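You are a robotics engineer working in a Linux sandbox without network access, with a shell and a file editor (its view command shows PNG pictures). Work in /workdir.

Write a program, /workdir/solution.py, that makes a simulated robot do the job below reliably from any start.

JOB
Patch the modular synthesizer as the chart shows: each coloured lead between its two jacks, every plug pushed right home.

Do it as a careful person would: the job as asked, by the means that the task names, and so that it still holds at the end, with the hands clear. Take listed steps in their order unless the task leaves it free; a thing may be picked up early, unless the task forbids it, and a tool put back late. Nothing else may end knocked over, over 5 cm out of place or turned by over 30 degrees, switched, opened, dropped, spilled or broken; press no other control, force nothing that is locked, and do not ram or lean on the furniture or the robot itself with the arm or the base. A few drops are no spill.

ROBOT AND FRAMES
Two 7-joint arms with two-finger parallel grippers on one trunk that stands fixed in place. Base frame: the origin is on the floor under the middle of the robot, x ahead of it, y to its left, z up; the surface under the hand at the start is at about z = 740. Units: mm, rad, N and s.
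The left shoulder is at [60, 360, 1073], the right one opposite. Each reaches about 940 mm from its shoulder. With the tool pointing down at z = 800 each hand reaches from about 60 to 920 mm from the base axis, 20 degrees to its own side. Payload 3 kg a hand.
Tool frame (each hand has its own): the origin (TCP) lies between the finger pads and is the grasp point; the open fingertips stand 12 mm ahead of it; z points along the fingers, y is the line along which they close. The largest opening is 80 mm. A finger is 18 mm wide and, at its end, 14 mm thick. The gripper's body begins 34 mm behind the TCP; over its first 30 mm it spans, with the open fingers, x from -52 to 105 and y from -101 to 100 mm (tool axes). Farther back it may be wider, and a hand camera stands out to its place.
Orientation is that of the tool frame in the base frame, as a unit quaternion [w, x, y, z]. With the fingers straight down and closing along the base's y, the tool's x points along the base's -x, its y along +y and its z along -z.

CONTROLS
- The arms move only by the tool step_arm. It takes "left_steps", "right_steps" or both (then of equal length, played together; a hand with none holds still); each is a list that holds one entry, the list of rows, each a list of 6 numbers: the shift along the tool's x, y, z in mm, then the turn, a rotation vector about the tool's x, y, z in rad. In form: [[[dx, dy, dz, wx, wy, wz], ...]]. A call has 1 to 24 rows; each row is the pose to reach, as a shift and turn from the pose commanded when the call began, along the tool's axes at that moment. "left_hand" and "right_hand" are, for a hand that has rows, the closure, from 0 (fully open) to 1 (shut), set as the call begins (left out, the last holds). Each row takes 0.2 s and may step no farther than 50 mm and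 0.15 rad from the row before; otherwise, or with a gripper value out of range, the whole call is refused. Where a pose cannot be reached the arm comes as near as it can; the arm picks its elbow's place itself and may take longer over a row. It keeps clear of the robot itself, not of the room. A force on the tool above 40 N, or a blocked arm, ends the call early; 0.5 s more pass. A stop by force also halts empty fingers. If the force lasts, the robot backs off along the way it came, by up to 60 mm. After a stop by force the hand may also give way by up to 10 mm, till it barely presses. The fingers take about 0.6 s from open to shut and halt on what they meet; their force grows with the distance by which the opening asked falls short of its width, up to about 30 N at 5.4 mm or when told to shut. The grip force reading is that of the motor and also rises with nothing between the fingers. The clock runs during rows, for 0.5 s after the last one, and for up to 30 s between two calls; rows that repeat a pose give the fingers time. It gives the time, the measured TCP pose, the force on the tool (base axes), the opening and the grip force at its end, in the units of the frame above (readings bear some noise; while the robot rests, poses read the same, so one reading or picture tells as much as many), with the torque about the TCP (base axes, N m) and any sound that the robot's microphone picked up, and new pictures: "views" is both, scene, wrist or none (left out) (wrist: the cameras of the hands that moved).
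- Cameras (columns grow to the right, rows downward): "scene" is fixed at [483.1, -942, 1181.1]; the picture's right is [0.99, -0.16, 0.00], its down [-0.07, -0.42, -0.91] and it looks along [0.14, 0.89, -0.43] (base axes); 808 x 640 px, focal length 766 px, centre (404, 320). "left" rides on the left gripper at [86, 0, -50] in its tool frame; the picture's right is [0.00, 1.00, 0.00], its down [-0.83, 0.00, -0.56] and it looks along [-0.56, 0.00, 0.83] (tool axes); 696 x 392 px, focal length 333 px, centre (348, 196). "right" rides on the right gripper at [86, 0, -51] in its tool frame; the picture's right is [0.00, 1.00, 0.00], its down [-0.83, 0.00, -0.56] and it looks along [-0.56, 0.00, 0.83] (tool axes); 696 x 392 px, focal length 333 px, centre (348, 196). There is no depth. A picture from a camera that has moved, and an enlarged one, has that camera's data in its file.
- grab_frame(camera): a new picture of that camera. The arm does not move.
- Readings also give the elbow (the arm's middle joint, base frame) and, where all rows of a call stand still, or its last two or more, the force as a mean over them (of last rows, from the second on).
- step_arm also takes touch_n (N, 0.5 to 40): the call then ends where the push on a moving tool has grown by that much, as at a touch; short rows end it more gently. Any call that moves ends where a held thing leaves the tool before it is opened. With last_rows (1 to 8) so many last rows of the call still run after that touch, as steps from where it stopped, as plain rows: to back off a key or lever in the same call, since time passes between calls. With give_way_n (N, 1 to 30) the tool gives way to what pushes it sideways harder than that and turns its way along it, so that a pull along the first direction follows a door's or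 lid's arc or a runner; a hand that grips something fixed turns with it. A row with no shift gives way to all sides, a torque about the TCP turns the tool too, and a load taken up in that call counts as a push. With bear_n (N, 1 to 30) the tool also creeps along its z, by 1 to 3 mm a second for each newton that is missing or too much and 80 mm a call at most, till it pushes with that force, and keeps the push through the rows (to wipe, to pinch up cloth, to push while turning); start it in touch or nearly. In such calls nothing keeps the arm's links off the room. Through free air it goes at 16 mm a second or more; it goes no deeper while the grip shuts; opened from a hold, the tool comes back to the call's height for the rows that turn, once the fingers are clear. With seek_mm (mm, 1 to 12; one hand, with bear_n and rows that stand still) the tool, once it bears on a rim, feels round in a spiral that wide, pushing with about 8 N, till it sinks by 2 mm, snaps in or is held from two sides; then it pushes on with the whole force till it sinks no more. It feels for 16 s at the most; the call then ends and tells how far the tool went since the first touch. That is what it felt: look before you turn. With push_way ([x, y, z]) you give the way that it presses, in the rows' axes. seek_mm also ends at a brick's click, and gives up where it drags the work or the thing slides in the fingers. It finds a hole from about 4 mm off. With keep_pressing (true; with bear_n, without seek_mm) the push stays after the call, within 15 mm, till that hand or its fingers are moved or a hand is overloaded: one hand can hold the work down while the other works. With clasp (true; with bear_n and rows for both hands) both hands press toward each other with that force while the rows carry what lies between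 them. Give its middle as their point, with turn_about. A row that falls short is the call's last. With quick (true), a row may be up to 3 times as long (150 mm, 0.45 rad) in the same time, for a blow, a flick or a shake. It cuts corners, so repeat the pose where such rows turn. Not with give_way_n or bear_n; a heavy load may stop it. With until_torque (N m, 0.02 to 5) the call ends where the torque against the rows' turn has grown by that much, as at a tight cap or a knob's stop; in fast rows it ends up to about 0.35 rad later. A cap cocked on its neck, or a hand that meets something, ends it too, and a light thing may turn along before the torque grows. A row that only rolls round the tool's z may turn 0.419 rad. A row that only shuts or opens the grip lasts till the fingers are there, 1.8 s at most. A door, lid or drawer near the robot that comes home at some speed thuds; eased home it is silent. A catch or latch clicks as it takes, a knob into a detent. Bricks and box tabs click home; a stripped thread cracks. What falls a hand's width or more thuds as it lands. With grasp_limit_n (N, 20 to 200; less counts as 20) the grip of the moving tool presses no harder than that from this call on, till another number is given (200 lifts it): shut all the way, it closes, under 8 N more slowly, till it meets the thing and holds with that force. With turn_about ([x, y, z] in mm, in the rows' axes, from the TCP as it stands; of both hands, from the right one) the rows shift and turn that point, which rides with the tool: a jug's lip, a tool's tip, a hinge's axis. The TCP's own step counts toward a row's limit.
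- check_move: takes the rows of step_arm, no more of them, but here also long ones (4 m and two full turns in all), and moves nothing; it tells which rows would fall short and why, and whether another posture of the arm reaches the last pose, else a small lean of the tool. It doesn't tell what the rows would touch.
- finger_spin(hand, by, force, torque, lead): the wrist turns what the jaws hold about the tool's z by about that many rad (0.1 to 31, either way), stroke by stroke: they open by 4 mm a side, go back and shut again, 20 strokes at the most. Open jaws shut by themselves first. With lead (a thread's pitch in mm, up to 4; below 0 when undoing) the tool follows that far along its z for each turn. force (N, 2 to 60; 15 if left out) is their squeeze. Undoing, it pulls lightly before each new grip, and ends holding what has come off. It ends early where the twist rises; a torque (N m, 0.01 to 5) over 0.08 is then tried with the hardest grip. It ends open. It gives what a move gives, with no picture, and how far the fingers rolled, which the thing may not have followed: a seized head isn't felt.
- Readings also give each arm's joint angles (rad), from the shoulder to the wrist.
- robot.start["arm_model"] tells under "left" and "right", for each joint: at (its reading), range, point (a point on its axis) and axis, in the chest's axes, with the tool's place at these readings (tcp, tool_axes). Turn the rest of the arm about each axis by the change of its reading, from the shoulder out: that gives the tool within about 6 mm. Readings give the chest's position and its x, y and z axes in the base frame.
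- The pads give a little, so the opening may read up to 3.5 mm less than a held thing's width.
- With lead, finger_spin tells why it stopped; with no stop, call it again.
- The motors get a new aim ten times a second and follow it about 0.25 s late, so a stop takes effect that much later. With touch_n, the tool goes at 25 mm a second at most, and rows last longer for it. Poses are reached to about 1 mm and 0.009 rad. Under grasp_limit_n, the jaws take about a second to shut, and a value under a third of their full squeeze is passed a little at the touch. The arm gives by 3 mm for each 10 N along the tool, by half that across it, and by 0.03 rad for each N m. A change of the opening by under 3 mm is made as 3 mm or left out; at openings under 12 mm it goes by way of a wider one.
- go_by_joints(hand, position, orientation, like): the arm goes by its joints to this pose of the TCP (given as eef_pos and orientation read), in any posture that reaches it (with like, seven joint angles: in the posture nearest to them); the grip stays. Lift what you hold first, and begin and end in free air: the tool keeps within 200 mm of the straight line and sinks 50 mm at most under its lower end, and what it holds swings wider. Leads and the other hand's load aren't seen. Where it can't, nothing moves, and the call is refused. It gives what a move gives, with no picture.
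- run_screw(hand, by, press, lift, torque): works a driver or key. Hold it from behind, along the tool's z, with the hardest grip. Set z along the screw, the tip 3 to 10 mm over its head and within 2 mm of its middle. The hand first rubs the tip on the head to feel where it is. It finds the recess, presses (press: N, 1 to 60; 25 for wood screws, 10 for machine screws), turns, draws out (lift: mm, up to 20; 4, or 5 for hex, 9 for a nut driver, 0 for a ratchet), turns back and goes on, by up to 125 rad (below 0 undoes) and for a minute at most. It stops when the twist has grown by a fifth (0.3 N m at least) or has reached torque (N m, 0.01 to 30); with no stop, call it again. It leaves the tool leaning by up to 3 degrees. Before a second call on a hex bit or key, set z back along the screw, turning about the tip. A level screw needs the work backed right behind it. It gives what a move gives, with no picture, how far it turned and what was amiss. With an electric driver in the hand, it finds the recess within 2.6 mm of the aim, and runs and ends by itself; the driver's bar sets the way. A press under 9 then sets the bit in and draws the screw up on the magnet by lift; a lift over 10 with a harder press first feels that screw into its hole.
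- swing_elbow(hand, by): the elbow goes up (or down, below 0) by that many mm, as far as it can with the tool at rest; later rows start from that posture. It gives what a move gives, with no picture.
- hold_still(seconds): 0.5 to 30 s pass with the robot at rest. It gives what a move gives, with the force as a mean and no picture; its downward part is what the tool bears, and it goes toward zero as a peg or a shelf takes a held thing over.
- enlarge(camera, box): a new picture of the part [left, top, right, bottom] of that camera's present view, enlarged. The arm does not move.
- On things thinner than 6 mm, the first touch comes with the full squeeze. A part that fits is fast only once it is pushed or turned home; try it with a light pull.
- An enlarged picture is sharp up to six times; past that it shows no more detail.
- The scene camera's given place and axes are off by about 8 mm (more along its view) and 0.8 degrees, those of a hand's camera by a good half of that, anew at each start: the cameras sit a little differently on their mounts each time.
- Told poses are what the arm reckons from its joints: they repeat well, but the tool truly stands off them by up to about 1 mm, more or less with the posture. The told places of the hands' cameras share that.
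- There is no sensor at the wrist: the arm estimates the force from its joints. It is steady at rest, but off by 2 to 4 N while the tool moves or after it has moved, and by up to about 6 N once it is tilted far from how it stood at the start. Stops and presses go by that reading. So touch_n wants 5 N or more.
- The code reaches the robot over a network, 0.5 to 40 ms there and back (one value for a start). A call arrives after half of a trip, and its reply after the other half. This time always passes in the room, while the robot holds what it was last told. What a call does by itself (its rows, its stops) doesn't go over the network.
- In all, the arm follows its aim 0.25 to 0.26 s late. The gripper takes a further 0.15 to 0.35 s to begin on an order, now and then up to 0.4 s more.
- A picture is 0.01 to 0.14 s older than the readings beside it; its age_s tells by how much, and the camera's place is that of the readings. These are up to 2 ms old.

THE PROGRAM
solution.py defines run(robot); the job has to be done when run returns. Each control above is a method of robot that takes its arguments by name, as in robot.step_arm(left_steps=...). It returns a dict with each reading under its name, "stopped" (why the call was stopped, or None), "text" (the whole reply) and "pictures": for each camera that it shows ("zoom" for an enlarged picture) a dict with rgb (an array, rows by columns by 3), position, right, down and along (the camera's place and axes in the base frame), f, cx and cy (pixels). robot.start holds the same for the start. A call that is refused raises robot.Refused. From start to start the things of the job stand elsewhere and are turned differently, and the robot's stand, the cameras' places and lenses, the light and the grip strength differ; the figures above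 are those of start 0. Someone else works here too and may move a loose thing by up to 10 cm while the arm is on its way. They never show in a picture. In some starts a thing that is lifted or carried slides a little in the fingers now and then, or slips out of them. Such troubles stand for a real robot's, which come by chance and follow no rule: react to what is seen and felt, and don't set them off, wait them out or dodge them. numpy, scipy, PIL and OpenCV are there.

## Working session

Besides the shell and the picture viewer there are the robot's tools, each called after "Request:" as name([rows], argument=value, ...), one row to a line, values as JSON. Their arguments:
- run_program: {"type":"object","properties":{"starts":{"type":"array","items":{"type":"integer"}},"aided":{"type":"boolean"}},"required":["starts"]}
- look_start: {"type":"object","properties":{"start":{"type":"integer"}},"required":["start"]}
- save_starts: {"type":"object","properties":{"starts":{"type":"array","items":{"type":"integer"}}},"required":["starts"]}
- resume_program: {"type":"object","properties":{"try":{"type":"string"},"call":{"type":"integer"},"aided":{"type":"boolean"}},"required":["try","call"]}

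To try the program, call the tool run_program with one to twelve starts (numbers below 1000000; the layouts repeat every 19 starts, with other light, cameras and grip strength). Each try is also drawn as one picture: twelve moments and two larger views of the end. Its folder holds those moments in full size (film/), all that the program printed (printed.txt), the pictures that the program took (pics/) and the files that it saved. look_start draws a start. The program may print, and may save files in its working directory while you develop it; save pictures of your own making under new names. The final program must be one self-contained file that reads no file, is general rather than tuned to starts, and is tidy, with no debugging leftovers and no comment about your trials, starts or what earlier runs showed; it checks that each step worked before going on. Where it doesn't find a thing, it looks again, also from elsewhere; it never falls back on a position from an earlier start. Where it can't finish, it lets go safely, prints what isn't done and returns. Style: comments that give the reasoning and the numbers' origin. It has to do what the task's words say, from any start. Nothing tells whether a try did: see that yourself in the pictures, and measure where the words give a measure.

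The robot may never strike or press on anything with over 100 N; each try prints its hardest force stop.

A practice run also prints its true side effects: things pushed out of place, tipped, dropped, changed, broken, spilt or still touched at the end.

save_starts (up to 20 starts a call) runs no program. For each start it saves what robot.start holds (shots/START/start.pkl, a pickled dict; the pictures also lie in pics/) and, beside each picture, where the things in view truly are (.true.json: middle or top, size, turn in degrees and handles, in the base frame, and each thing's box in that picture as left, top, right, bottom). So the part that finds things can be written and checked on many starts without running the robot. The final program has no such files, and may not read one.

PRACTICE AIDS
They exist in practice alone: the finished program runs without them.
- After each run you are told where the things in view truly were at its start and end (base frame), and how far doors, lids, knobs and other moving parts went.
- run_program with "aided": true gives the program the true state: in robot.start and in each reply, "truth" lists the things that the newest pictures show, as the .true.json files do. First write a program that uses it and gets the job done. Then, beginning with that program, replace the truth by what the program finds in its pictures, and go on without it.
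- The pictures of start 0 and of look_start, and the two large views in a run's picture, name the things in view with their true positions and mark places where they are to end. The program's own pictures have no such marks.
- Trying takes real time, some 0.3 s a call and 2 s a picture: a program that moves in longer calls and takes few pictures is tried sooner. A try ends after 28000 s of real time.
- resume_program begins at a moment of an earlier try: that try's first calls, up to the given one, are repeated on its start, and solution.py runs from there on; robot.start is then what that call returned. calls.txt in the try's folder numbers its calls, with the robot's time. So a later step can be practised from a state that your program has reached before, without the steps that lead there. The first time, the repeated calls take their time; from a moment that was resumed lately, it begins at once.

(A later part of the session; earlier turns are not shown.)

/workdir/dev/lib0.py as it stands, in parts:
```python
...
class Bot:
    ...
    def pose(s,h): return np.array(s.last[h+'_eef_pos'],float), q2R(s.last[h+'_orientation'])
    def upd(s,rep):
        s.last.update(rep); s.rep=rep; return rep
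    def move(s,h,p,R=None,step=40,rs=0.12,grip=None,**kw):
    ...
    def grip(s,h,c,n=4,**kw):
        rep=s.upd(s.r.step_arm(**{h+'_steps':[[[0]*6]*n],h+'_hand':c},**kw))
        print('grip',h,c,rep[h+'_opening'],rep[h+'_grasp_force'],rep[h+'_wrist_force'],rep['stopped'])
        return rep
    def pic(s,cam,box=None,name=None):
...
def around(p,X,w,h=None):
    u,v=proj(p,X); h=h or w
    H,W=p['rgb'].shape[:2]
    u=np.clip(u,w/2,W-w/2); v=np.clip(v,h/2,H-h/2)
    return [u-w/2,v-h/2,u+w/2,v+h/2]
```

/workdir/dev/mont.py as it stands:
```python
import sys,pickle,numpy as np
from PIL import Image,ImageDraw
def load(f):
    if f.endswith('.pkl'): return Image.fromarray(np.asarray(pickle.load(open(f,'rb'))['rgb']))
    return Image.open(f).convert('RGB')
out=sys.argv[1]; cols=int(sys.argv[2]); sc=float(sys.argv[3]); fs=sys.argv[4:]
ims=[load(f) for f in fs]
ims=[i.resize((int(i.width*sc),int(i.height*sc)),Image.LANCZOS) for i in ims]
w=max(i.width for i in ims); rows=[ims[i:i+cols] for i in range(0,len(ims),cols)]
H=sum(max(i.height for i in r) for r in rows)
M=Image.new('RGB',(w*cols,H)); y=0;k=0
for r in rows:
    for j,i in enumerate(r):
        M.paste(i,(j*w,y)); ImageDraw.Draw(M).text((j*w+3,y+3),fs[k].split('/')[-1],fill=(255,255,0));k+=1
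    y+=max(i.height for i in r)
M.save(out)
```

View /workdir/dev/a.png

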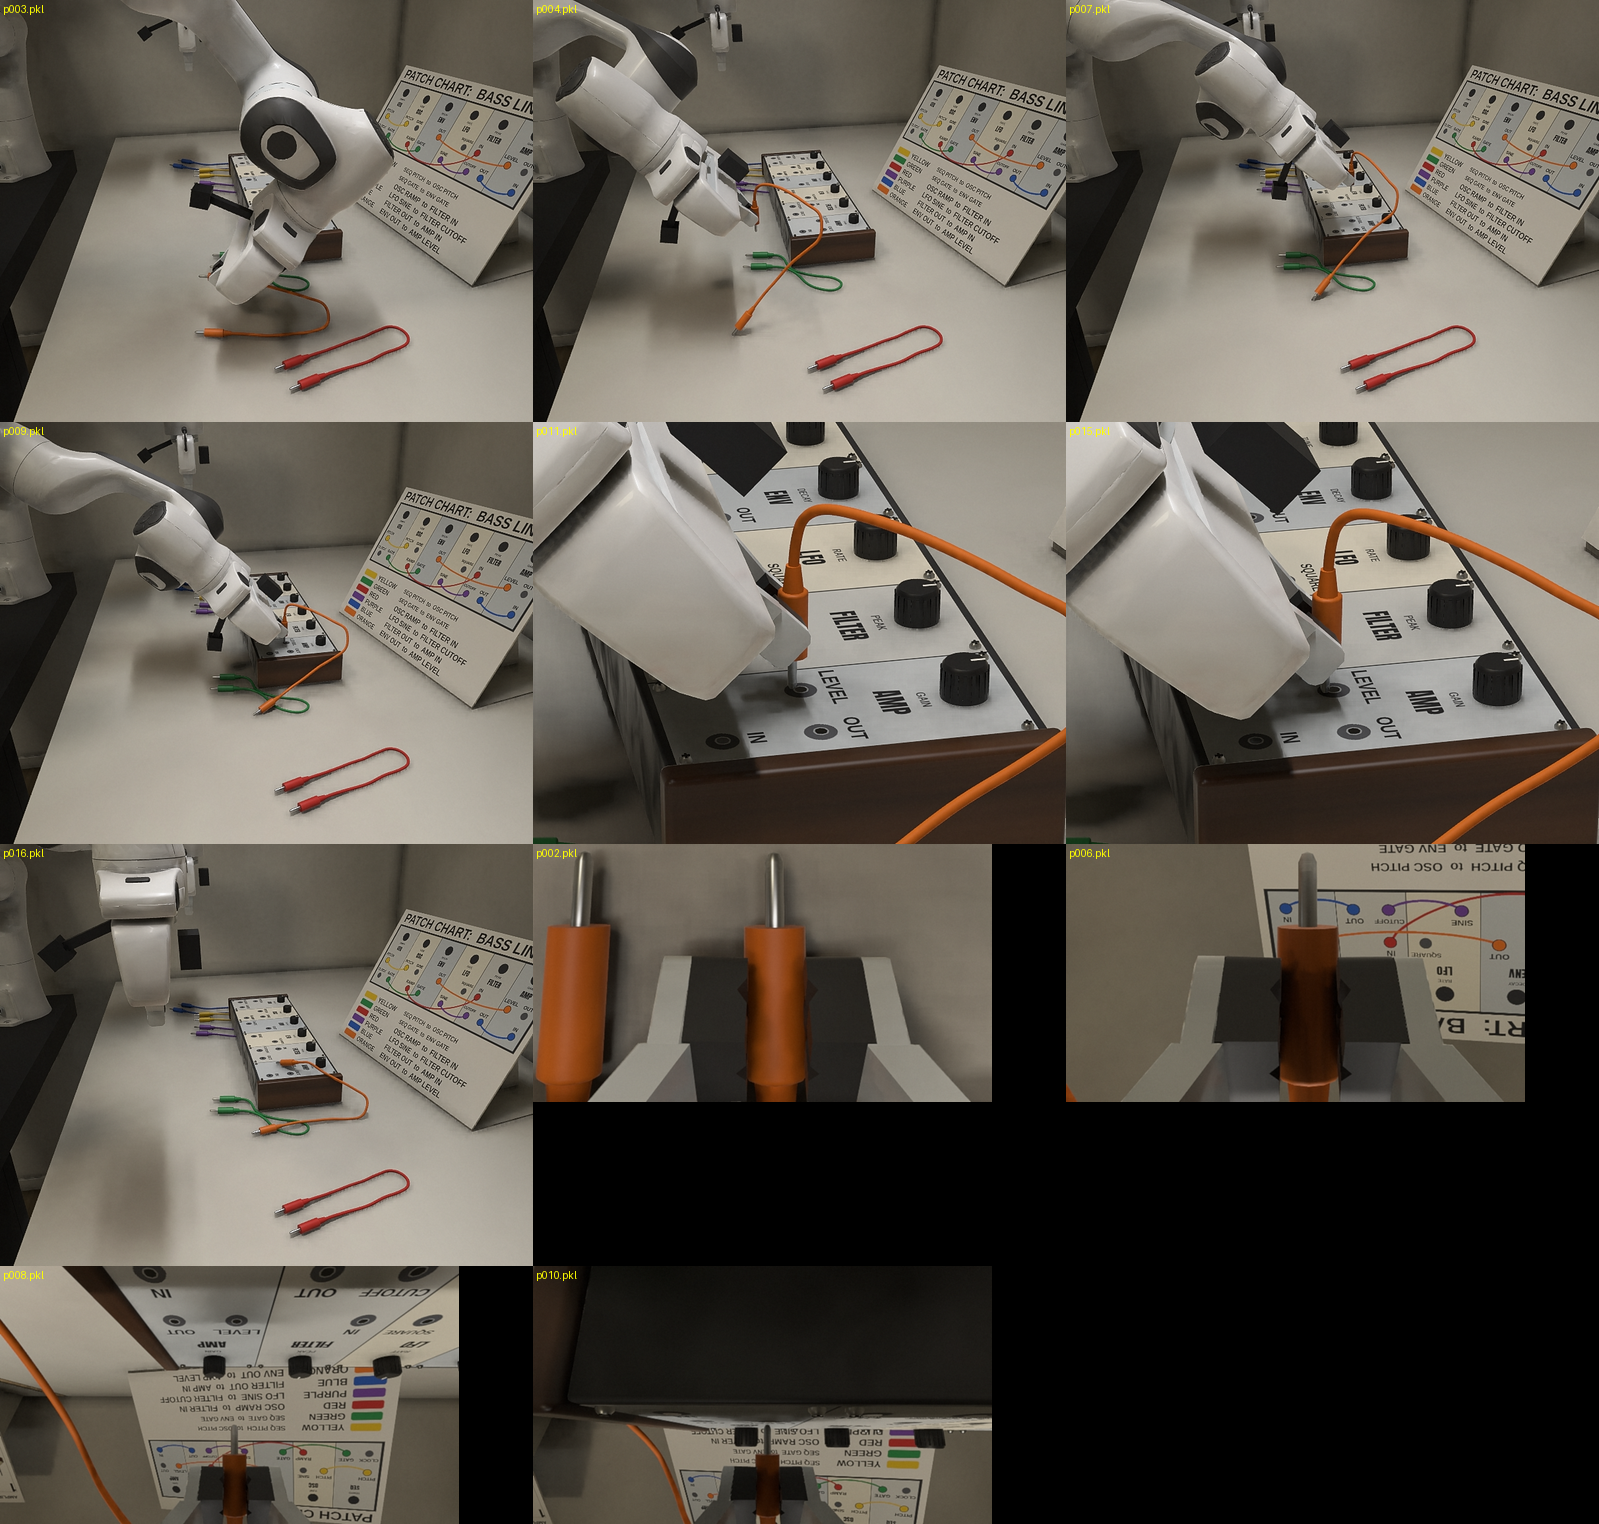

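```bash
cd /workdir; cat > dev/rng.py <<'EOF'
import pickle,numpy as np,cv2
np.set_printoptions(precision=1, suppress=True, linewidth=160)
JK=np.array([(0,187),(0,153),(36,187),(36,119),(36,85),(0,85),(0,51),(36,17),(0,-17),(36,-51),(36,-85),(0,-85),(0,-119),(36,-153),(36,-187),(0,-187)],float)
def rect(p,z,x0=450,x1=950,y0=-400,y1=400):
    X,Y=np.meshgrid(np.arange(x0,x1),np.arange(y0,y1),indexing='ij')
    P=np.stack([X,Y,np.full_like(X,z)],-1)-p['position']
    w=P@p['along']
    u=p['cx']+p['f']*(P@p['right'])/w-.5; v=p['cy']+p['f']*(P@p['down'])/w-.5
    return cv2.remap(np.asarray(p['rgb']),u.astype(np.float32),v.astype(np.float32),cv2.INTER_LINEAR)
for s in range(19):
    st=pickle.load(open(f'shots/{s}/start.pkl','rb'))
    out=[]
    for c in ('left','right','scene'):
        im=rect(st['pictures'][c],789); g=np.log(im.mean(2)+5).astype(np.float32)
        d=cv2.GaussianBlur(g,(0,0),8)-cv2.GaussianBlur(g,(0,0),3)
        valid=cv2.erode((im.max(2)>0).astype(np.uint8),np.ones((21,21)))
        d=np.clip(d,-.15,.15)*valid
        best=(0,)
        for a in np.arange(-25,25.1,1):
            R=np.array([[np.cos(np.radians(a)),-np.sin(np.radians(a))],[np.sin(np.radians(a)),np.cos(np.radians(a))]])
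            acc=np.zeros_like(d)
            allp=[(r,v) for r in (0,36) for v in range(-187,188,34)]
            for q in allp:
                w=1 if any((JK==q).all(1)) else -1
                o=np.round(R@q).astype(int); acc+=w*np.roll(d,(-o[0],-o[1]),(0,1))
            i,j=np.unravel_index(acc.argmax(),acc.shape)
            if acc[i,j]>best[0]: best=(round(float(acc[i,j]),2),int(i+450),int(j-400),float(a))
        out.append(best)
    print(s,out)
EOF
python3 dev/rng.py
```

```text
0 [(1.75, 603, 0, 0.0), (1.77, 607, 4, 1.0), (2.56, 598, -11, 1.0)]
1 [(1.63, 588, 27, 6.0), (2.14, 594, 31, 6.0), (2.05, 601, 52, 6.0)]
2 [(1.78, 688, -21, -1.0), (2.63, 677, -7, -1.0), (2.47, 675, -15, -1.0)]
3 [(2.02, 774, -91, 17.0), (1.99, 832, 52, -19.0), (2.65, 610, -13, 2.0)]
4 [(1.98, 687, -4, -3.0), (2.53, 680, -14, -2.0), (2.51, 689, 16, -3.0)]
5 [(1.71, 759, 27, 17.0), (2.22, 645, -54, 2.0), (2.51, 651, -43, 2.0)]
6 [(2.09, 674, 3, -10.0), (1.88, 663, -9, -10.0), (1.7, 729, -162, -24.0)]
7 [(1.86, 626, 38, 1.0), (2.16, 624, 40, 1.0), (2.28, 631, 62, 0.0)]
8 [(2.0, 893, 24, -10.0), (2.49, 604, -53, 1.0), (2.59, 601, -50, 1.0)]
9 [(2.57, 658, 53, -3.0), (2.27, 656, 52, -4.0), (2.6, 662, 49, -4.0)]
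10 [(2.03, 744, -9, -4.0), (2.58, 730, -8, -4.0), (2.2, 860, 13, -9.0)]
11 [(1.83, 710, -89, -2.0), (2.37, 682, -62, -3.0), (2.32, 689, -95, -2.0)]
12 [(2.0, 884, 84, -19.0), (2.59, 678, -67, 1.0), (2.59, 691, -58, -1.0)]
13 [(2.0, 607, 34, -2.0), (1.54, 620, -57, -24.0), (1.93, 696, 11, -7.0)]
14 [(1.75, 863, -79, 19.0), (2.57, 700, -70, -1.0), (2.57, 670, -68, 0.0)]
15 [(2.28, 667, 52, 1.0), (1.62, 659, 50, 2.0), (1.67, 751, 19, -4.0)]
16 [(1.84, 851, 40, 17.0), (2.26, 617, -45, -12.0), (2.44, 606, -46, -11.0)]
17 [(1.88, 684, -76, 14.0), (2.61, 681, -69, 13.0), (1.89, 843, -89, 23.0)]
18 [(1.57, 795, 41, -8.0), (2.44, 591, -18, 0.0), (2.11, 702, -71, -17.0)]
```

```bash
cd /workdir; cat > dev/kin.py <<'EOF'
import pickle,numpy as np
from scipy.spatial.transform import Rotation as Rot
np.set_printoptions(precision=2, suppress=True, linewidth=160)
st=pickle.load(open('/workdir/shots/0/start.pkl','rb'))
DOWN=np.diag([-1.,1,-1])
def Rz(a): return Rot.from_euler('z',a,degrees=True).as_matrix()
def Ry(a): return Rot.from_euler('y',a,degrees=True).as_matrix()
def Rx(a): return Rot.from_euler('x',a,degrees=True).as_matrix()
def rod(a,t):
    K=np.array([[0,-a[2],a[1]],[a[2],0,-a[0]],[-a[1],a[0],0]]); return np.eye(3)+np.sin(t)*K+(1-np.cos(t))*K@K
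class Arm:
    def __init__(s,h):
        m=st['arm_model'][h]; s.q0=np.array(m['at']); s.rng=np.array(m['range']); s.P=np.array(m['point'])+[0,0,1073]; s.A=np.array(m['axis']); s.A/=np.linalg.norm(s.A,axis=1)[:,None]
        s.tcp=np.array(m['tcp'])+[0,0,1073]; s.R=np.array(m['tool_axes']).T
    def fk(s,q):
        R=np.eye(3);t=np.zeros(3);Ps=[];As=[]
        for i in range(7):
            p=R@s.P[i]+t;a=R@s.A[i];Ps.append(p);As.append(a)
            M=rod(a,q[i]-s.q0[i]);R=M@R;t=M@(t-p)+p
        return R@s.tcp+t,R@s.R,np.array(Ps),np.array(As)
    def ik(s,p,R,q,n=60):
        q=q.copy()
        for _ in range(n):
            x,Q,P,A=s.fk(q)
            e=np.concatenate([(p-x)/300,Rot.from_matrix(R@Q.T).as_rotvec()])
            J=np.vstack([np.cross(A,x-P).T/300,A.T])
            if np.linalg.norm(e)<1e-3: break
            dq=J.T@np.linalg.solve(J@J.T+1e-3*np.eye(6),e); dq*=min(1,.2/np.abs(dq).max())
            q=np.clip(q+dq,s.rng[:,0],s.rng[:,1])
        return q,np.linalg.norm(e),np.linalg.svd(J)[1][-1],P[3]
EOF
cat > dev/k1.py <<'EOF'
from kin import *
A={h:Arm(h) for h in ('left','right')}
def path(h,p,R):
    a=A[h];q=a.q0.copy();p0,R0,_,_=a.fk(q);w=Rot.from_matrix(R@R0.T).as_rotvec();sm=9
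    for t in np.linspace(0,1,20):
        q,e,s,el=a.ik(p0+(p-p0)*t,Rot.from_rotvec(w*t).as_matrix()@R0,q);sm=min(sm,s)
    return f'{q} e={e:.3f} s={s:.2f}/{sm:.2f} el={el.round()}'
# giver right, inserter left
for H in ([480,-50,900],[500,120,900],[650,100,900],[620,-120,900]):
  for az in (-90,-110):
    for tilt in (45,25,0):   # plug tilt from vertical
        u=np.array([np.cos(np.radians(az)),np.sin(np.radians(az)),0]);t=np.radians(tilt)
        d=u*np.sin(t)-np.array([0,0,np.cos(t)]); n=u*np.cos(t)+np.array([0,0,np.sin(t)])
        Rg=np.stack([d,np.cross(-n,d),-n],1)
        Ri=np.stack([n,np.cross(d,n),d],1); Ro=np.stack([-n,np.cross(d,-n),d],1)
        print(H,az,tilt);print('   G ',path('right',np.array(H),Rg));print('   Ii',path('left',np.array(H)-22*d,Ri));print('   Io',path('left',np.array(H)-22*d,Ro))
EOF
cd dev; python3 k1.py
```

```text
[480, -50, 900] -90 45
   G  [ 0.34  0.18  0.18  2.41  1.43  0.64 -2.3 ] e=0.000 s=0.34/0.27 el=[ 182. -300. 1370.]
   Ii [0.32 0.26 0.39 2.28 1.41 0.5  0.99] e=0.000 s=0.29/0.29 el=[ 198.  282. 1359.]
   Io [ 0.2   0.27  0.51  2.28  1.38  0.47 -2.15] e=0.000 s=0.28/0.26 el=[ 204.  290. 1358.]
[480, -50, 900] -90 25
   G  [ 0.34  0.25  0.06  2.42  1.7   1.   -2.62] e=0.000 s=0.47/0.26 el=[ 206. -304. 1360.]
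   Ii [0.45 0.25 0.3  2.27 0.65 0.42 1.73] e=0.000 s=0.28/0.28 el=[ 188.  272. 1360.]
   Io [ 0.23  0.27  0.51  2.28  0.54  0.39 -1.34] e=0.000 s=0.27/0.27 el=[ 199.  285. 1359.]
[480, -50, 900] -90 0
   G  [ 0.29  0.44 -0.04  2.39  1.82  1.51 -2.83] e=0.000 s=0.55/0.24 el=[ 261. -302. 1324.]
   Ii [ 1.5   0.42 -0.76  2.06  0.4   0.81  2.08] e=0.001 s=0.41/0.41 el=[ 129.  182. 1338.]
   Io [ 0.38  0.33  0.41  2.07 -0.19  0.77 -0.67] e=0.000 s=0.44/0.44 el=[ 210.  265. 1347.]
[480, -50, 900] -110 45
   G  [ 0.42  0.16  0.21  2.43  1.87  0.4  -2.36] e=0.000 s=0.25/0.18 el=[ 171. -292. 1373.]
   Ii [0.28 0.33 0.33 2.17 1.06 0.77 0.97] e=0.000 s=0.40/0.40 el=[ 221.  286. 1347.]
   Io [ 0.16  0.34  0.47  2.17  1.02  0.74 -2.14] e=0.000 s=0.39/0.35 el=[ 228.  296. 1346.]
[480, -50, 900] -110 25
   G  [ 0.44  0.18  0.05  2.51  2.18  0.82 -2.74] e=0.000 s=0.40/0.17 el=[ 182. -298. 1370.]
   Ii [0.41 0.29 0.29 2.17 0.58 0.63 1.44] e=0.000 s=0.37/0.37 el=[ 202.  273. 1354.]
   Io [ 0.21  0.31  0.49  2.18  0.49  0.6  -1.64] e=0.000 s=0.36/0.36 el=[ 213.  287. 1352.]
[480, -50, 900] -110 0
   G  [ 0.4   0.35 -0.05  2.56  2.26  1.44 -2.95] e=0.000 s=0.51/0.16 el=[ 233. -291. 1341.]
   Ii [ 0.57  0.31  0.21  2.07 -0.09  0.77  2.06] e=0.000 s=0.46/0.45 el=[ 198.  252. 1349.]
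   Io [ 0.35  0.34  0.44  2.07 -0.2   0.78 -1.01] e=0.000 s=0.44/0.44 el=[ 212.  267. 1347.]
[500, 120, 900] -90 45
   G  [ 0.22  0.52  0.63  2.05  1.2   0.29 -1.98] e=0.000 s=0.23/0.22 el=[ 260. -266. 1314.]
   Ii [0.14 0.1  0.17 2.46 1.26 0.77 0.84] e=0.000 s=0.40/0.40 el=[ 170.  330. 1379.]
   Io [ 0.13  0.1   0.18  2.46  1.26  0.77 -2.3 ] e=0.000 s=0.40/0.32 el=[ 170.  330. 1379.]
[500, 120, 900] -90 25
   G  [ 0.34  0.5   0.39  2.05  1.81  0.68 -2.54] e=0.000 s=0.36/0.22 el=[ 256. -257. 1314.]
   Ii [0.24 0.06 0.19 2.47 0.78 0.56 1.34] e=0.000 s=0.33/0.33 el=[ 154.  321. 1383.]
   Io [ 0.18  0.06  0.25  2.47  0.77  0.56 -1.8 ] e=0.000 s=0.33/0.33 el=[ 154.  322. 1383.]
[500, 120, 900] -90 0
   G  [ 0.39  0.61  0.22  2.08  2.05  1.23 -2.79] e=0.000 s=0.53/0.22 el=[ 282. -251. 1286.]
   Ii [ 0.37  0.09  0.13  2.38 -0.02  0.67  2.08] e=0.007 s=0.42/0.42 el=[ 159.  310. 1380.]
   Io [ 0.22  0.1   0.28  2.38 -0.04  0.67 -1.04] e=0.000 s=0.41/0.41 el=[ 162.  314. 1380.]
[500, 120, 900] -110 45
   G  [-0.06  0.76  1.04  2.16  0.81 -0.28 -1.5 ] e=0.000 s=0.21/0.13 el=[ 311. -304. 1274.]
   Ii [0.1  0.2  0.15 2.31 0.95 0.99 0.78] e=0.000 s=0.48/0.45 el=[ 200.  333. 1367.]
   Io [ 0.05  0.2   0.21  2.32  0.94  0.98 -2.35] e=0.000 s=0.48/0.39 el=[ 200.  336. 1367.]
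[500, 120, 900] -110 25
   G  [ 0.49  0.45  0.3   2.08  2.41  0.54 -2.81] e=0.000 s=0.32/0.12 el=[ 233. -240. 1323.]
   Ii [0.22 0.11 0.17 2.37 0.64 0.75 1.11] e=0.000 s=0.42/0.42 el=[ 171.  321. 1378.]
   Io [ 0.12  0.12  0.26  2.38  0.62  0.74 -2.02] e=0.000 s=0.41/0.40 el=[ 172.  325. 1378.]
[500, 120, 900] -110 0
   G  [ 0.53  0.53  0.16  2.2   2.54  1.18 -2.98] e=0.000 s=0.54/0.13 el=[ 252. -232. 1304.]
   Ii [ 0.33  0.09  0.17  2.38 -0.03  0.67  1.74] e=0.001 s=0.42/0.42 el=[ 160.  311. 1380.]
   Io [ 0.2   0.1   0.3   2.38 -0.04  0.67 -1.39] e=0.000 s=0.41/0.41 el=[ 162.  315. 1380.]
[650, 100, 900] -90 45
   G  [ 0.07  0.8   0.63  1.67  0.6   0.46 -1.61] e=0.000 s=0.34/0.30 el=[ 329. -292. 1245.]
   Ii [0.08 0.45 0.18 1.96 1.03 0.82 1.05] e=0.000 s=0.41/0.41 el=[ 269.  327. 1322.]
   Io [-0.17  0.49  0.47  1.98  0.89  0.73 -2.02] e=0.000 s=0.39/0.34 el=[ 277.  360. 1317.]
[650, 100, 900] -90 25
   G  [ 0.04  0.83  0.61  1.65  1.23  0.62 -2.21] e=0.000 s=0.34/0.25 el=[ 337. -301. 1236.]
   Ii [0.24 0.42 0.11 1.95 0.58 0.71 1.47] e=0.000 s=0.41/0.41 el=[ 256.  304. 1328.]
   Io [-0.06  0.45  0.43  1.97  0.39  0.66 -1.56] e=0.000 s=0.39/0.39 el=[ 267.  339. 1325.]
[650, 100, 900] -90 0
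   G  [ 0.13  0.9   0.39  1.61  1.71  1.11 -2.56] e=0.000 s=0.44/0.24 el=[ 347. -289. 1211.]
   Ii [ 0.42  0.46 -0.01  1.83  0.    0.85  1.98] e=0.000 s=0.42/0.42 el=[ 255.  273. 1320.]
   Io [ 0.14  0.48  0.31  1.83 -0.18  0.86 -1.04] e=0.000 s=0.42/0.42 el=[ 270.  306. 1318.]
[650, 100, 900] -110 45
   G  [ 0.02  0.82  0.74  1.82  0.37  0.06 -1.18] e=0.000 s=0.31/0.24 el=[ 332. -300. 1244.]
   Ii [0.07 0.57 0.16 1.75 0.79 1.11 0.97] e=0.000 s=0.42/0.41 el=[ 297.  330. 1295.]
   Io [-0.15  0.6   0.43  1.77  0.64  1.04 -2.1 ] e=0.000 s=0.40/0.40 el=[ 303.  363. 1291.]
[650, 100, 900] -110 25
   G  [-0.31  1.3   1.3   1.77  0.96 -0.19 -2.24] e=0.000 s=0.19/0.09 el=[ 380. -380. 1137.]
   Ii [0.21 0.49 0.11 1.82 0.49 0.92 1.22] e=0.001 s=0.42/0.42 el=[ 274.  306. 1314.]
   Io [-0.07  0.52  0.42  1.83  0.3   0.88 -1.82] e=0.000 s=0.40/0.40 el=[ 284.  341. 1310.]
[650, 100, 900] -110 0
   G  [ 0.21  0.79  0.36  1.77  2.21  0.98 -2.84] e=0.000 s=0.46/0.14 el=[ 326. -274. 1242.]
   Ii [ 0.39  0.46  0.03  1.83 -0.02  0.85  1.65] e=0.000 s=0.42/0.42 el=[ 257.  277. 1320.]
   Io [ 0.11  0.48  0.34  1.83 -0.21  0.86 -1.37] e=0.000 s=0.42/0.42 el=[ 271.  310. 1317.]
[620, -120, 900] -90 45
   G  [-0.01  0.42  0.29  2.07  1.05  0.76 -2.15] e=0.000 s=0.40/0.33 el=[ 261. -338. 1329.]
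   Ii [0.34 0.63 0.33 1.74 0.98 0.55 1.34] e=0.000 s=0.33/0.33 el=[ 286.  251. 1282.]
   Io [ 0.    0.75  0.73  1.79  0.56  0.39 -1.57] e=0.000 s=0.34/0.30 el=[ 320.  305. 1263.]
[620, -120, 900] -90 25
   G  [-0.01  0.49  0.19  2.04  1.37  1.06 -2.44] e=0.000 s=0.48/0.30 el=[ 281. -347. 1313.]
   Ii [0.52 0.62 0.15 1.66 0.44 0.64 1.88] e=0.000 s=0.38/0.38 el=[ 271.  224. 1282.]
   Io [ 0.21  0.69  0.51  1.67  0.08  0.6  -1.04] e=0.000 s=0.39/0.39 el=[ 301.  266. 1272.]
[620, -120, 900] -90 0
   G  [-0.01  0.66  0.09  1.97  1.59  1.5  -2.63] e=0.000 s=0.52/0.28 el=[ 319. -356. 1272.]
   Ii [ 1.07  0.82 -0.51  1.33  0.41  1.1   2.08] e=0.002 s=0.30/0.30 el=[ 230.  135. 1237.]
   Io [ 0.44  0.79  0.38  1.34 -0.3   1.08 -0.71] e=0.000 s=0.30/0.30 el=[ 299.  215. 1242.]
[620, -120, 900] -110 45
   G  [-0.03  0.38  0.4   2.16  1.36  0.47 -2.13] e=0.000 s=0.28/0.24 el=[ 248. -334. 1339.]
   Ii [0.32 0.73 0.29 1.55 0.77 0.89 1.25] e=0.000 s=0.37/0.37 el=[ 308.  252. 1256.]
   Io [ 0.07  0.81  0.62  1.57  0.48  0.79 -1.75] e=0.000 s=0.36/0.36 el=[ 331.  294. 1242.]
[620, -120, 900] -110 25
   G  [ 0.04  0.4   0.21  2.18  1.79  0.83 -2.55] e=0.000 s=0.42/0.22 el=[ 257. -336. 1332.]
   Ii [0.47 0.7  0.19 1.51 0.4  0.87 1.59] e=0.000 s=0.35/0.35 el=[ 289.  226. 1264.]
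   Io [ 0.2   0.76  0.54  1.52  0.09  0.83 -1.39] e=0.000 s=0.35/0.35 el=[ 316.  265. 1253.]
[620, -120, 900] -110 0
   G  [ 0.06  0.54  0.06  2.19  1.99  1.36 -2.78] e=0.000 s=0.56/0.20 el=[ 293. -340. 1301.]
   Ii [ 0.65  0.75  0.08  1.34 -0.06  1.05  1.96] e=0.000 s=0.30/0.30 el=[ 275.  188. 1248.]
   Io [ 0.41  0.79  0.42  1.34 -0.33  1.08 -1.05] e=0.000 s=0.30/0.30 el=[ 302.  218. 1241.]
```

```bash
cd /workdir; cat > dev/e3.py <<'EOF'
def plugs(b,col):
    out=[t for t in b.rep.get('truth',[]) if t['name']==col+' plug']
    for t in out: print('   TRUTH',t['name'],t['centre'],t['yaw'],t['tilt'])
    return out
def jack(row,v):
    return Rz(1.08)@np.array([36.*row,v,0])+[604.2,-2.3,792]
def run(robot):
    b=Bot(robot); G='right'; I='left'
    sc=b.pic('scene')
    Rp=Rz(-15)@DOWN; d=Rz(-15)@np.array([-1,0,0]); c=np.array([510,-340,746.])+11.5*d
    b.move(G,[c[0],c[1],800],Rp,grip=0.7)
    b.move(G,[c[0],c[1],760],Rp)
    b.move(G,[c[0],c[1],748],Rp,step=2,touch_n=6)
    b.move(G,b.pose(G)[0]+[0,0,1.0],Rp)
    b.grip(G,1.0,6)
    zoff=b.pose(G)[0][2]-745.5
    b.pic(G)
    b.move(G,[c[0],c[1],900],Rp,step=25)
    b.move(G,[450,-200,1060],Rz(45)@DOWN,step=25)
    b.pic('scene'); plugs(b,'orange')
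    b.upd(robot.hold_still(seconds=1.0))
    b.pic('scene'); plugs(b,'orange')
    t=np.radians(35);u=np.array([0,-1.,0])
    d=u*np.sin(t)-np.array([0,0,np.cos(t)]); n=u*np.cos(t)+np.array([0,0,np.sin(t)])
    Rg=np.stack([d,np.cross(-n,d),-n],1); Ri=np.stack([n,np.cross(d,n),d],1)
    b.move(G,[440,-120,1040],Rg,step=25)
    b.pic('scene'); plugs(b,'orange')
    Hp=np.array([480,-50,900.])
    b.move(G,Hp,Rg,step=25)
    b.pic('scene'); plugs(b,'orange')
    F=Hp-zoff*n+0.5*d
    b.move(I,F-(24+80)*d,Ri,grip=0.6)
    b.pic(I);b.pic(G)
    b.pic('scene',around(sc,Hp,200))
    b.move(I,F-(24+30)*d,Ri,step=15)
    b.pic(I)
    print(robot.check_move(left_steps=[[[0,0,30,0,0,0]]])['text'])
    b.move(I,F-24*d,Ri,step=8)
    print(b.rep['text'])
    b.pic(I);b.pic(G);plugs(b,'orange')
    b.pic('scene',around(sc,Hp,200))
    b.grip(I,1.0,6)
    b.pic(I);plugs(b,'orange')
    b.grip(G,0.7,4)
    b.move(G,Hp+40*n+20*d,Rg,step=15)
    b.pic(I);b.pic(G);plugs(b,'orange')
    b.move(G,[400,-300,1000],DOWN)
    J=jack(1,17)
    Rv=Rz(120)@DOWN
    b.move(I,[520,0,900],Rz(90)@DOWN,step=25)
    b.pic('scene'); plugs(b,'orange')
    Rv=Rz(90)@DOWN
    b.move(I,J+[0,0,24+13+25],Rv,step=25)
    b.pic('scene'); plugs(b,'orange');b.pic(I)
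    b.move(I,J+[0,0,24+13+3],Rv,step=25)
    p=b.pic(I);b.pic(I,around(p,J,116,65))
    b.pic('scene',around(sc,J+[0,0,20],135)); plugs(b,'orange')
    print('J',J,b.pose(I)[0])
EOF
cat dev/lib0.py dev/e3.py > solution.py
```

```text
(no output)
```

Request:
run_program(starts=[0], aided=true)

```text
start 0: the program ran to its end; ended at 38 s after 43 calls; force stops 0; side effects: wj orange lead a is still touched; wj orange lead is still touched; picture: runs/005_start0/film.png
truly, at the start (base frame, mm): blue patch lead middle [555.0, 276.0, 743.0]; blue plug middle [475.0, 323.0, 746.0], turned 56.0 degrees; blue plug middle [453.0, 292.0, 746.0], turned 56.0 degrees; yellow patch lead middle [615.0, 226.0, 743.0]; yellow plug middle [517.0, 248.0, 746.0], turned 88.0 degrees; yellow plug middle [516.0, 210.0, 746.0], turned 88.0 degrees; purple patch lead middle [606.0, 121.0, 743.0]; purple plug middle [515.0, 163.0, 746.0], turned 76.0 degrees; purple plug middle [506.0, 126.0, 746.0], turned 76.0 degrees; green patch lead middle [605.0, -245.0, 743.0]; green plug middle [536.0, -174.0, 746.0], turned 81.0 degrees; green plug middle [530.0, -212.0, 746.0], turned 81.0 degrees; orange patch lead middle [600.0, -383.0, 743.0]; orange plug middle [510.0, -340.0, 746.0], turned 75.0 degrees; orange plug middle [500.0, -376.0, 746.0], turned 75.0 degrees; red patch lead middle [693.0, -442.0, 743.0]
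truly, at the end (base frame, mm): blue patch lead middle [555.0, 276.0, 743.0]; blue plug middle [475.0, 323.0, 746.0], turned 56.0 degrees; blue plug middle [453.0, 292.0, 746.0], turned 56.0 degrees; yellow patch lead middle [615.0, 226.0, 743.0]; yellow plug middle [517.0, 248.0, 746.0], turned 88.0 degrees; yellow plug middle [516.0, 210.0, 746.0], turned 88.0 degrees; purple patch lead middle [606.0, 121.0, 743.0]; purple plug middle [515.0, 163.0, 746.0], turned 76.0 degrees; purple plug middle [506.0, 126.0, 746.0], turned 76.0 degrees; green patch lead middle [605.0, -245.0, 743.0]; green plug middle [535.0, -174.0, 746.0], turned 80.0 degrees; green plug middle [530.0, -210.0, 746.0], turned 81.0 degrees; orange patch lead middle [596.0, 75.0, 822.0]; orange plug middle [640.0, 16.0, 819.0], turned -167.0 degrees; orange plug middle [523.0, 1.0, 749.0], turned -66.0 degrees; red patch lead middle [693.0, -442.0, 743.0]
pening: 31.7
left_grasp_force: 0.0
left_joint angles: [0.387, 0.241, 0.342, 2.292, 1.084, 0.424, 1.311]
left_elbow: [189.1, 276.9, 1360.9]
right_eef_pos: [479.3, -49.9, 899.3]
right_orientation: [-0.325, 0.628, -0.627, -0.327]
right_wrist_force: [1.8, 1.2, -2.4]
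right_ft_torque: [0.08, 0.17, 0.24]
right_opening: 10.1
right_grasp_force: 30.2
right_joint angles: [1.03, 0.239, -0.585, 2.417, 1.665, 0.939, -2.473]
right_elbow: [172.0, -262.0, 1363.8]
left joints allow a turn about the tool's z of: [6.283, -0.698]
chest position: [-0.1, 0.0, 1072.9]
chest axes: [[1.0, 0.0, 0.0001], [0.0, 1.0, -0.0001], [-0.0001, 0.0001, 1.0]]
pic p010 left
pic p011 right
   TRUTH orange plug [479.0, -37.0, 904.0] -170.0 36
   TRUTH orange plug [485.0, -11.0, 756.0] -109.0 52
pic p012 scene
grip left 1.0 10.4 29.6 [-2.2, -2.2, 2.0] None
pic p013 left
   TRUTH orange plug [480.0, -37.0, 904.0] -170.0 36
   TRUTH orange plug [486.0, -11.0, 755.0] -111.0 54
grip right 0.7 24.2 0.1 [2.6, 1.7, -2.9] None
move right t=30.1 real=4.8 err=[-0.1  -0.16 -0.26] [-0.17  0.11 -0.03] F=[0.2, 1.9, -1.8] T=[0.16, 0.09, 0.04] op=24.2 gf=0.1 q=[0.974, 0.18, -0.628, 2.471, 1.569, 0.969, -2.485] stop=None
pic p014 left
pic p015 right
   TRUTH orange plug [480.0, -37.0, 904.0] -170.0 36
   TRUTH orange plug [486.0, -11.0, 755.0] -111.0 54
move right t=33.7 real=12.4 err=[ 0.6 -0.8 -0.3] [ 0.    0.11 -0.34] F=[1.5, 1.4, -3.0] T=[-0.14, 0.11, 0.02] op=24.2 gf=0.0 q=[0.084, -0.541, 0.093, 2.796, 0.063, 0.887, 0.127] stop=None
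move left t=35.5 real=6.5 err=[ 0.7 -0.3 -0.1] [-0.16  0.16  0.  ] F=[2.3, 0.7, 1.0] T=[-0.19, 0.3, 0.06] op=10.4 gf=30.2 q=[1.093, 0.375, -0.44, 2.082, 0.243, 0.731, 2.07] stop=None
pic p016 scene
   TRUTH orange plug [521.0, 0.0, 887.0] -167.0 2
   TRUTH orange plug [494.0, -12.0, 755.0] -109.0 56
move left t=37.4 real=7.9 err=[-0.47 -0.18  0.  ] [-0.24 -0.08 -0.16] F=[0.3, 1.5, -1.7] T=[-0.18, 0.09, 0.03] op=10.4 gf=30.1 q=[0.873, 0.689, -0.384, 1.703, 0.339, 0.81, 1.904] stop=None
pic p017 scene
   TRUTH orange plug [640.0, 16.0, 841.0] -167.0 2
   TRUTH orange plug [522.0, 0.0, 749.0] -69.0 72
pic p018 left
move left t=38.3 real=3.3 err=[-0.37  0.12  0.9 ] [ 0.08 -0.24 -0.08] F=[1.2, 0.3, -0.4] T=[-0.1, 0.21, 0.05] op=10.4 gf=29.6 q=[0.866, 0.73, -0.372, 1.696, 0.346, 0.78, 1.901] stop=None
pic p019 left
pic p020 left
pic p021 scene
   TRUTH orange plug [640.0, 16.0, 819.0] -167.0 1
   TRUTH orange plug [523.0, 1.0, 749.0] -66.0 72
J [639.87  15.38 792.  ] [639.5  15.5 832.9]
```

```bash
cd /workdir/runs/005_start0; cut -c1-190 printed.txt | head -36; python3 ../../dev/mont.py ../../dev/a.png 3 0.66 p002.pkl p004.pkl p005.pkl p008.pkl p012.pkl p017.pkl p001.pkl p006.pkl p007.pkl p009.pkl p010.pkl p011.pkl p014.pkl p018.pkl p019.pkl
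```

```text
pic p000 scene
move right t=2.0 real=2.6 err=[-0.09 -0.88  0.  ] [-0.21  0.14  0.18] F=[-0.5, 0.5, -0.5] T=[-0.04, -0.06, 0.02] op=24.2 gf=0.1 q=[0.07, 0.281, -0.017, 2.581, 0.009, 0.281, 0.304] stop=None
move right t=3.0 real=1.1 err=[0.21 0.02 0.2 ] [ 0.24  0.08 -0.29] F=[1.3, -0.9, 0.1] T=[0.11, 0.07, 0.02] op=24.2 gf=0.0 q=[0.056, 0.41, 0.0, 2.55, 0.03, 0.183, 0.295] stop=None
move right t=4.9 real=2.5 err=[0.11 0.22 4.4 ] [ 0.2  -0.26  0.05] F=[0.3, 0.4, -0.1] T=[-0.07, 0.03, 0.2] op=24.2 gf=0.1 q=[0.061, 0.435, -0.005, 2.546, 0.026, 0.157, 0.293] stop=stopped in
move right t=5.6 real=1.0 err=[ 0.  -0.3  0.4] [-0.36 -0.07 -0.06] F=[1.4, 0.0, -2.1] T=[-0.07, 0.14, 0.12] op=24.2 gf=0.0 q=[0.08, 0.431, -0.023, 2.546, 0.017, 0.162, 0.305] stop=None
grip right 1.0 10.1 29.8 [1.5, 0.3, -2.7] None
pic p001 right
move right t=9.5 real=5.6 err=[-0.69 -0.18 -0.7 ] [ 0.23 -0.03  0.07] F=[1.0, 0.5, -2.3] T=[0.05, 0.12, 0.02] op=10.1 gf=29.6 q=[0.084, -0.012, -0.033, 2.601, 0.005, 0.552, 0.309] stop=None
move right t=11.9 real=8.8 err=[-0.3 -0.4  0.8] [ 0.04 -0.11  0.28] F=[1.4, -0.9, -3.4] T=[0.11, 0.21, -0.07] op=10.1 gf=30.1 q=[0.332, -0.372, 0.054, 2.491, 0.021, 1.021, -0.419] stop=None
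pic p002 scene
   TRUTH orange plug [458.0, -192.0, 1053.0] 135.0 91
   TRUTH orange plug [501.0, -120.0, 765.0] -80.0 6
pic p003 scene
   TRUTH orange plug [458.0, -193.0, 1052.0] 135.0 91
   TRUTH orange plug [512.0, -129.0, 766.0] -74.0 2
move right t=16.4 real=9.5 err=[0.6 0.4 0.5] [ 0.09 -0.07 -0.22] F=[1.7, 0.6, -0.8] T=[0.06, 0.14, 0.2] op=10.1 gf=30.1 q=[0.942, -0.377, -0.595, 2.646, 1.115, 0.771, -2.051] stop=None
pic p004 scene
   TRUTH orange plug [441.0, -107.0, 1045.0] -170.0 36
   TRUTH orange plug [478.0, -61.0, 808.0] -53.0 13
move right t=18.4 real=6.8 err=[-0.4  0.1 -0.9] [-0.02  0.11 -0.03] F=[0.8, 2.0, -1.1] T=[-0.01, 0.07, 0.11] op=10.1 gf=29.8 q=[1.03, 0.241, -0.585, 2.416, 1.667, 0.939, -2.473] stop=None
pic p005 scene
   TRUTH orange plug [480.0, -37.0, 904.0] -170.0 36
   TRUTH orange plug [485.0, -10.0, 757.0] -101.0 49
move left t=21.8 real=9.1 err=[ 0.1   0.22 -0.58] [-0.15  0.22  0.44] F=[-0.5, -1.4, 2.0] T=[-0.01, 0.14, 0.18] op=31.7 gf=0.0 q=[0.333, 0.026, 0.288, 2.381, 0.991, 0.586, 1.391] stop=None
pic p006 left
pic p007 right
pic p008 scene
move left t=23.2 real=3.1 err=[ 0.3  -0.4   0.28] [ 0.03 -0.35 -0.31] F=[1.3, -1.4, 6.4] T=[-0.05, 0.3, 0.0] op=31.7 gf=0.1 q=[0.368, 0.161, 0.323, 2.328, 1.047, 0.48, 1.332] stop=None
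pic p009 left
every row is in reach
move left t=24.7 real=3.2 err=[-1.3   0.4   0.45] [0.18 0.1  0.05] F=[1.1, -2.1, 3.0] T=[-0.12, 0.21, 0.19] op=31.7 gf=0.0 q=[0.387, 0.241, 0.342, 2.292, 1.084, 0.424, 1.311] stop=None
time_s: 24.7
left_eef_pos: [478.7, -29.4, 915.0]
left_orientation: [0.212, 0.675, -0.674, 0.211]
left_wrist_force: [1.1, -2.1, 3.0]
left_ft_torque: [-0.12, 0.21, 0.19]
```

View /workdir/dev/a.png

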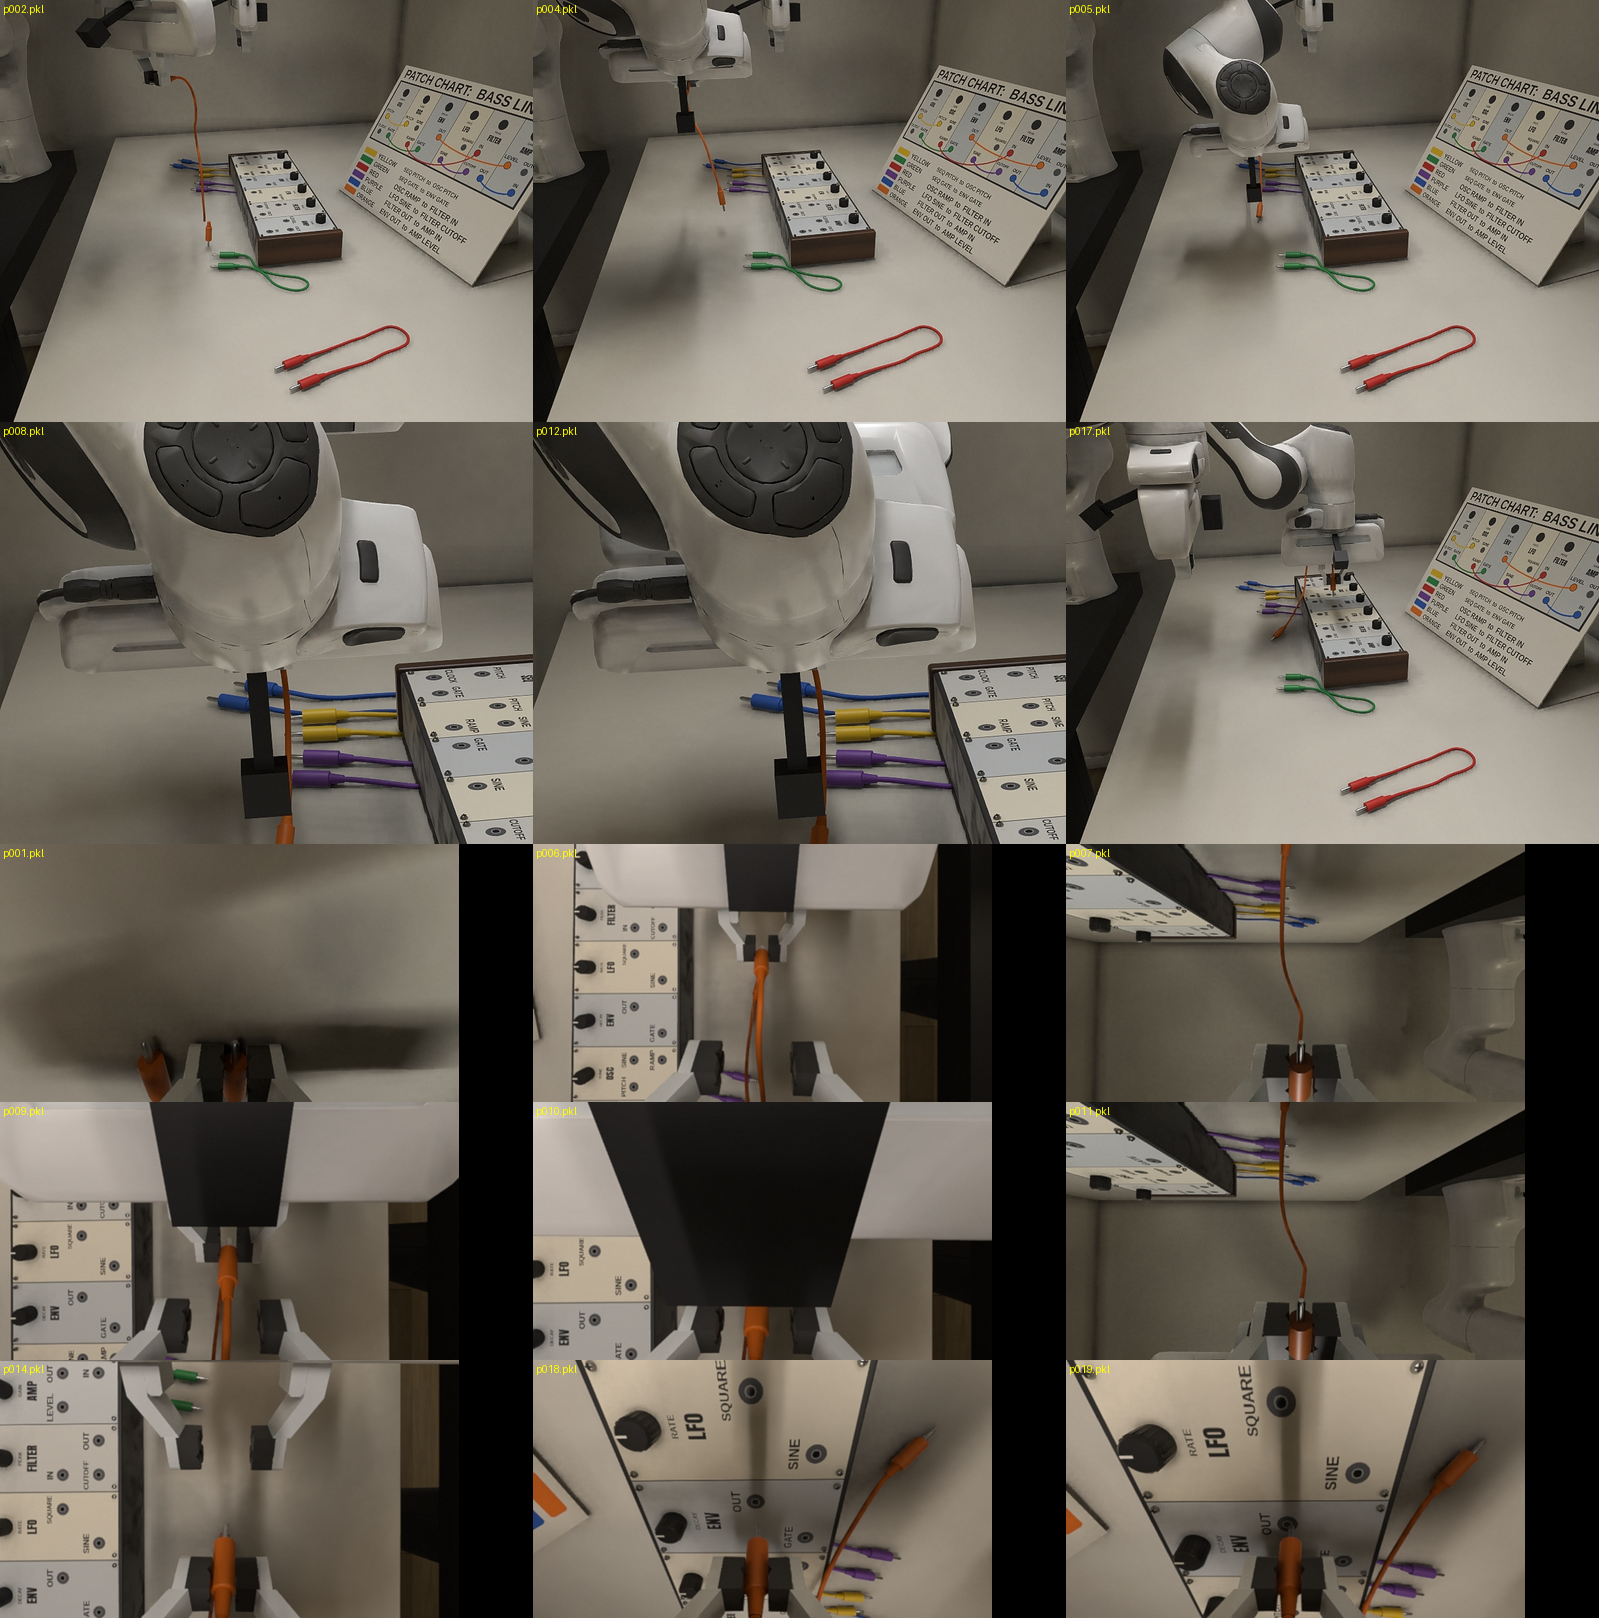

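```bash
cd /workdir; cat > dev/e4.py <<'EOF'
def plugs(b,col):
    out=[t for t in b.rep.get('truth',[]) if t['name']==col+' plug']
    for t in out: print('   TRUTH',t['name'],t['centre'],t['yaw'],t['tilt'])
    return out
def run(robot):
    b=Bot(robot); I='left'
    b.upd(robot.hold_still(seconds=0.5))
    p0,R=b.pose(I)
    J=np.array([639.9,15.4,792])
    def rel(d,n=1,**kw):
        dd=R.T@np.array(d,float)
        rep=b.upd(robot.step_arm(left_steps=[[[*map(float,dd*(i+1)/n),0,0,0] for i in range(n)]],**kw))
        print('rel',d,'->',b.pose(I)[0]-p0,rep['left_wrist_force'],rep['left_ft_torque'],rep['left_opening'],(rep['stopped'] or '')[:60],[l for l in rep['text'].split('\n') if 'sound' in l or 'click' in l or 'hear' in l])
        return rep
    p=b.pic(I);box=around(p,J+[0,0,8],116,100)
    for k in range(14):
        rep=rel([0,0,-1.6])
        if k%3==1: b.pic(I,box); plugs(b,'orange')
        if rep['left_wrist_force'][2]>19: break
    b.pic(I,box); plugs(b,'orange')
    print(rep['text'])
    sc=b.pic('scene');b.pic('scene',around(sc,J+[0,0,20],135)); plugs(b,'orange')
    for k in range(14):
        rep=rel([0,0,1.6])
    b.pic(I,box); plugs(b,'orange')
EOF
cat dev/lib0.py dev/e4.py > solution.py; tail -3 runs/005_start0/calls.txt
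```

```text
41 38.3 s grab_frame
42 38.4 s enlarge
43 38.4 s enlarge
```

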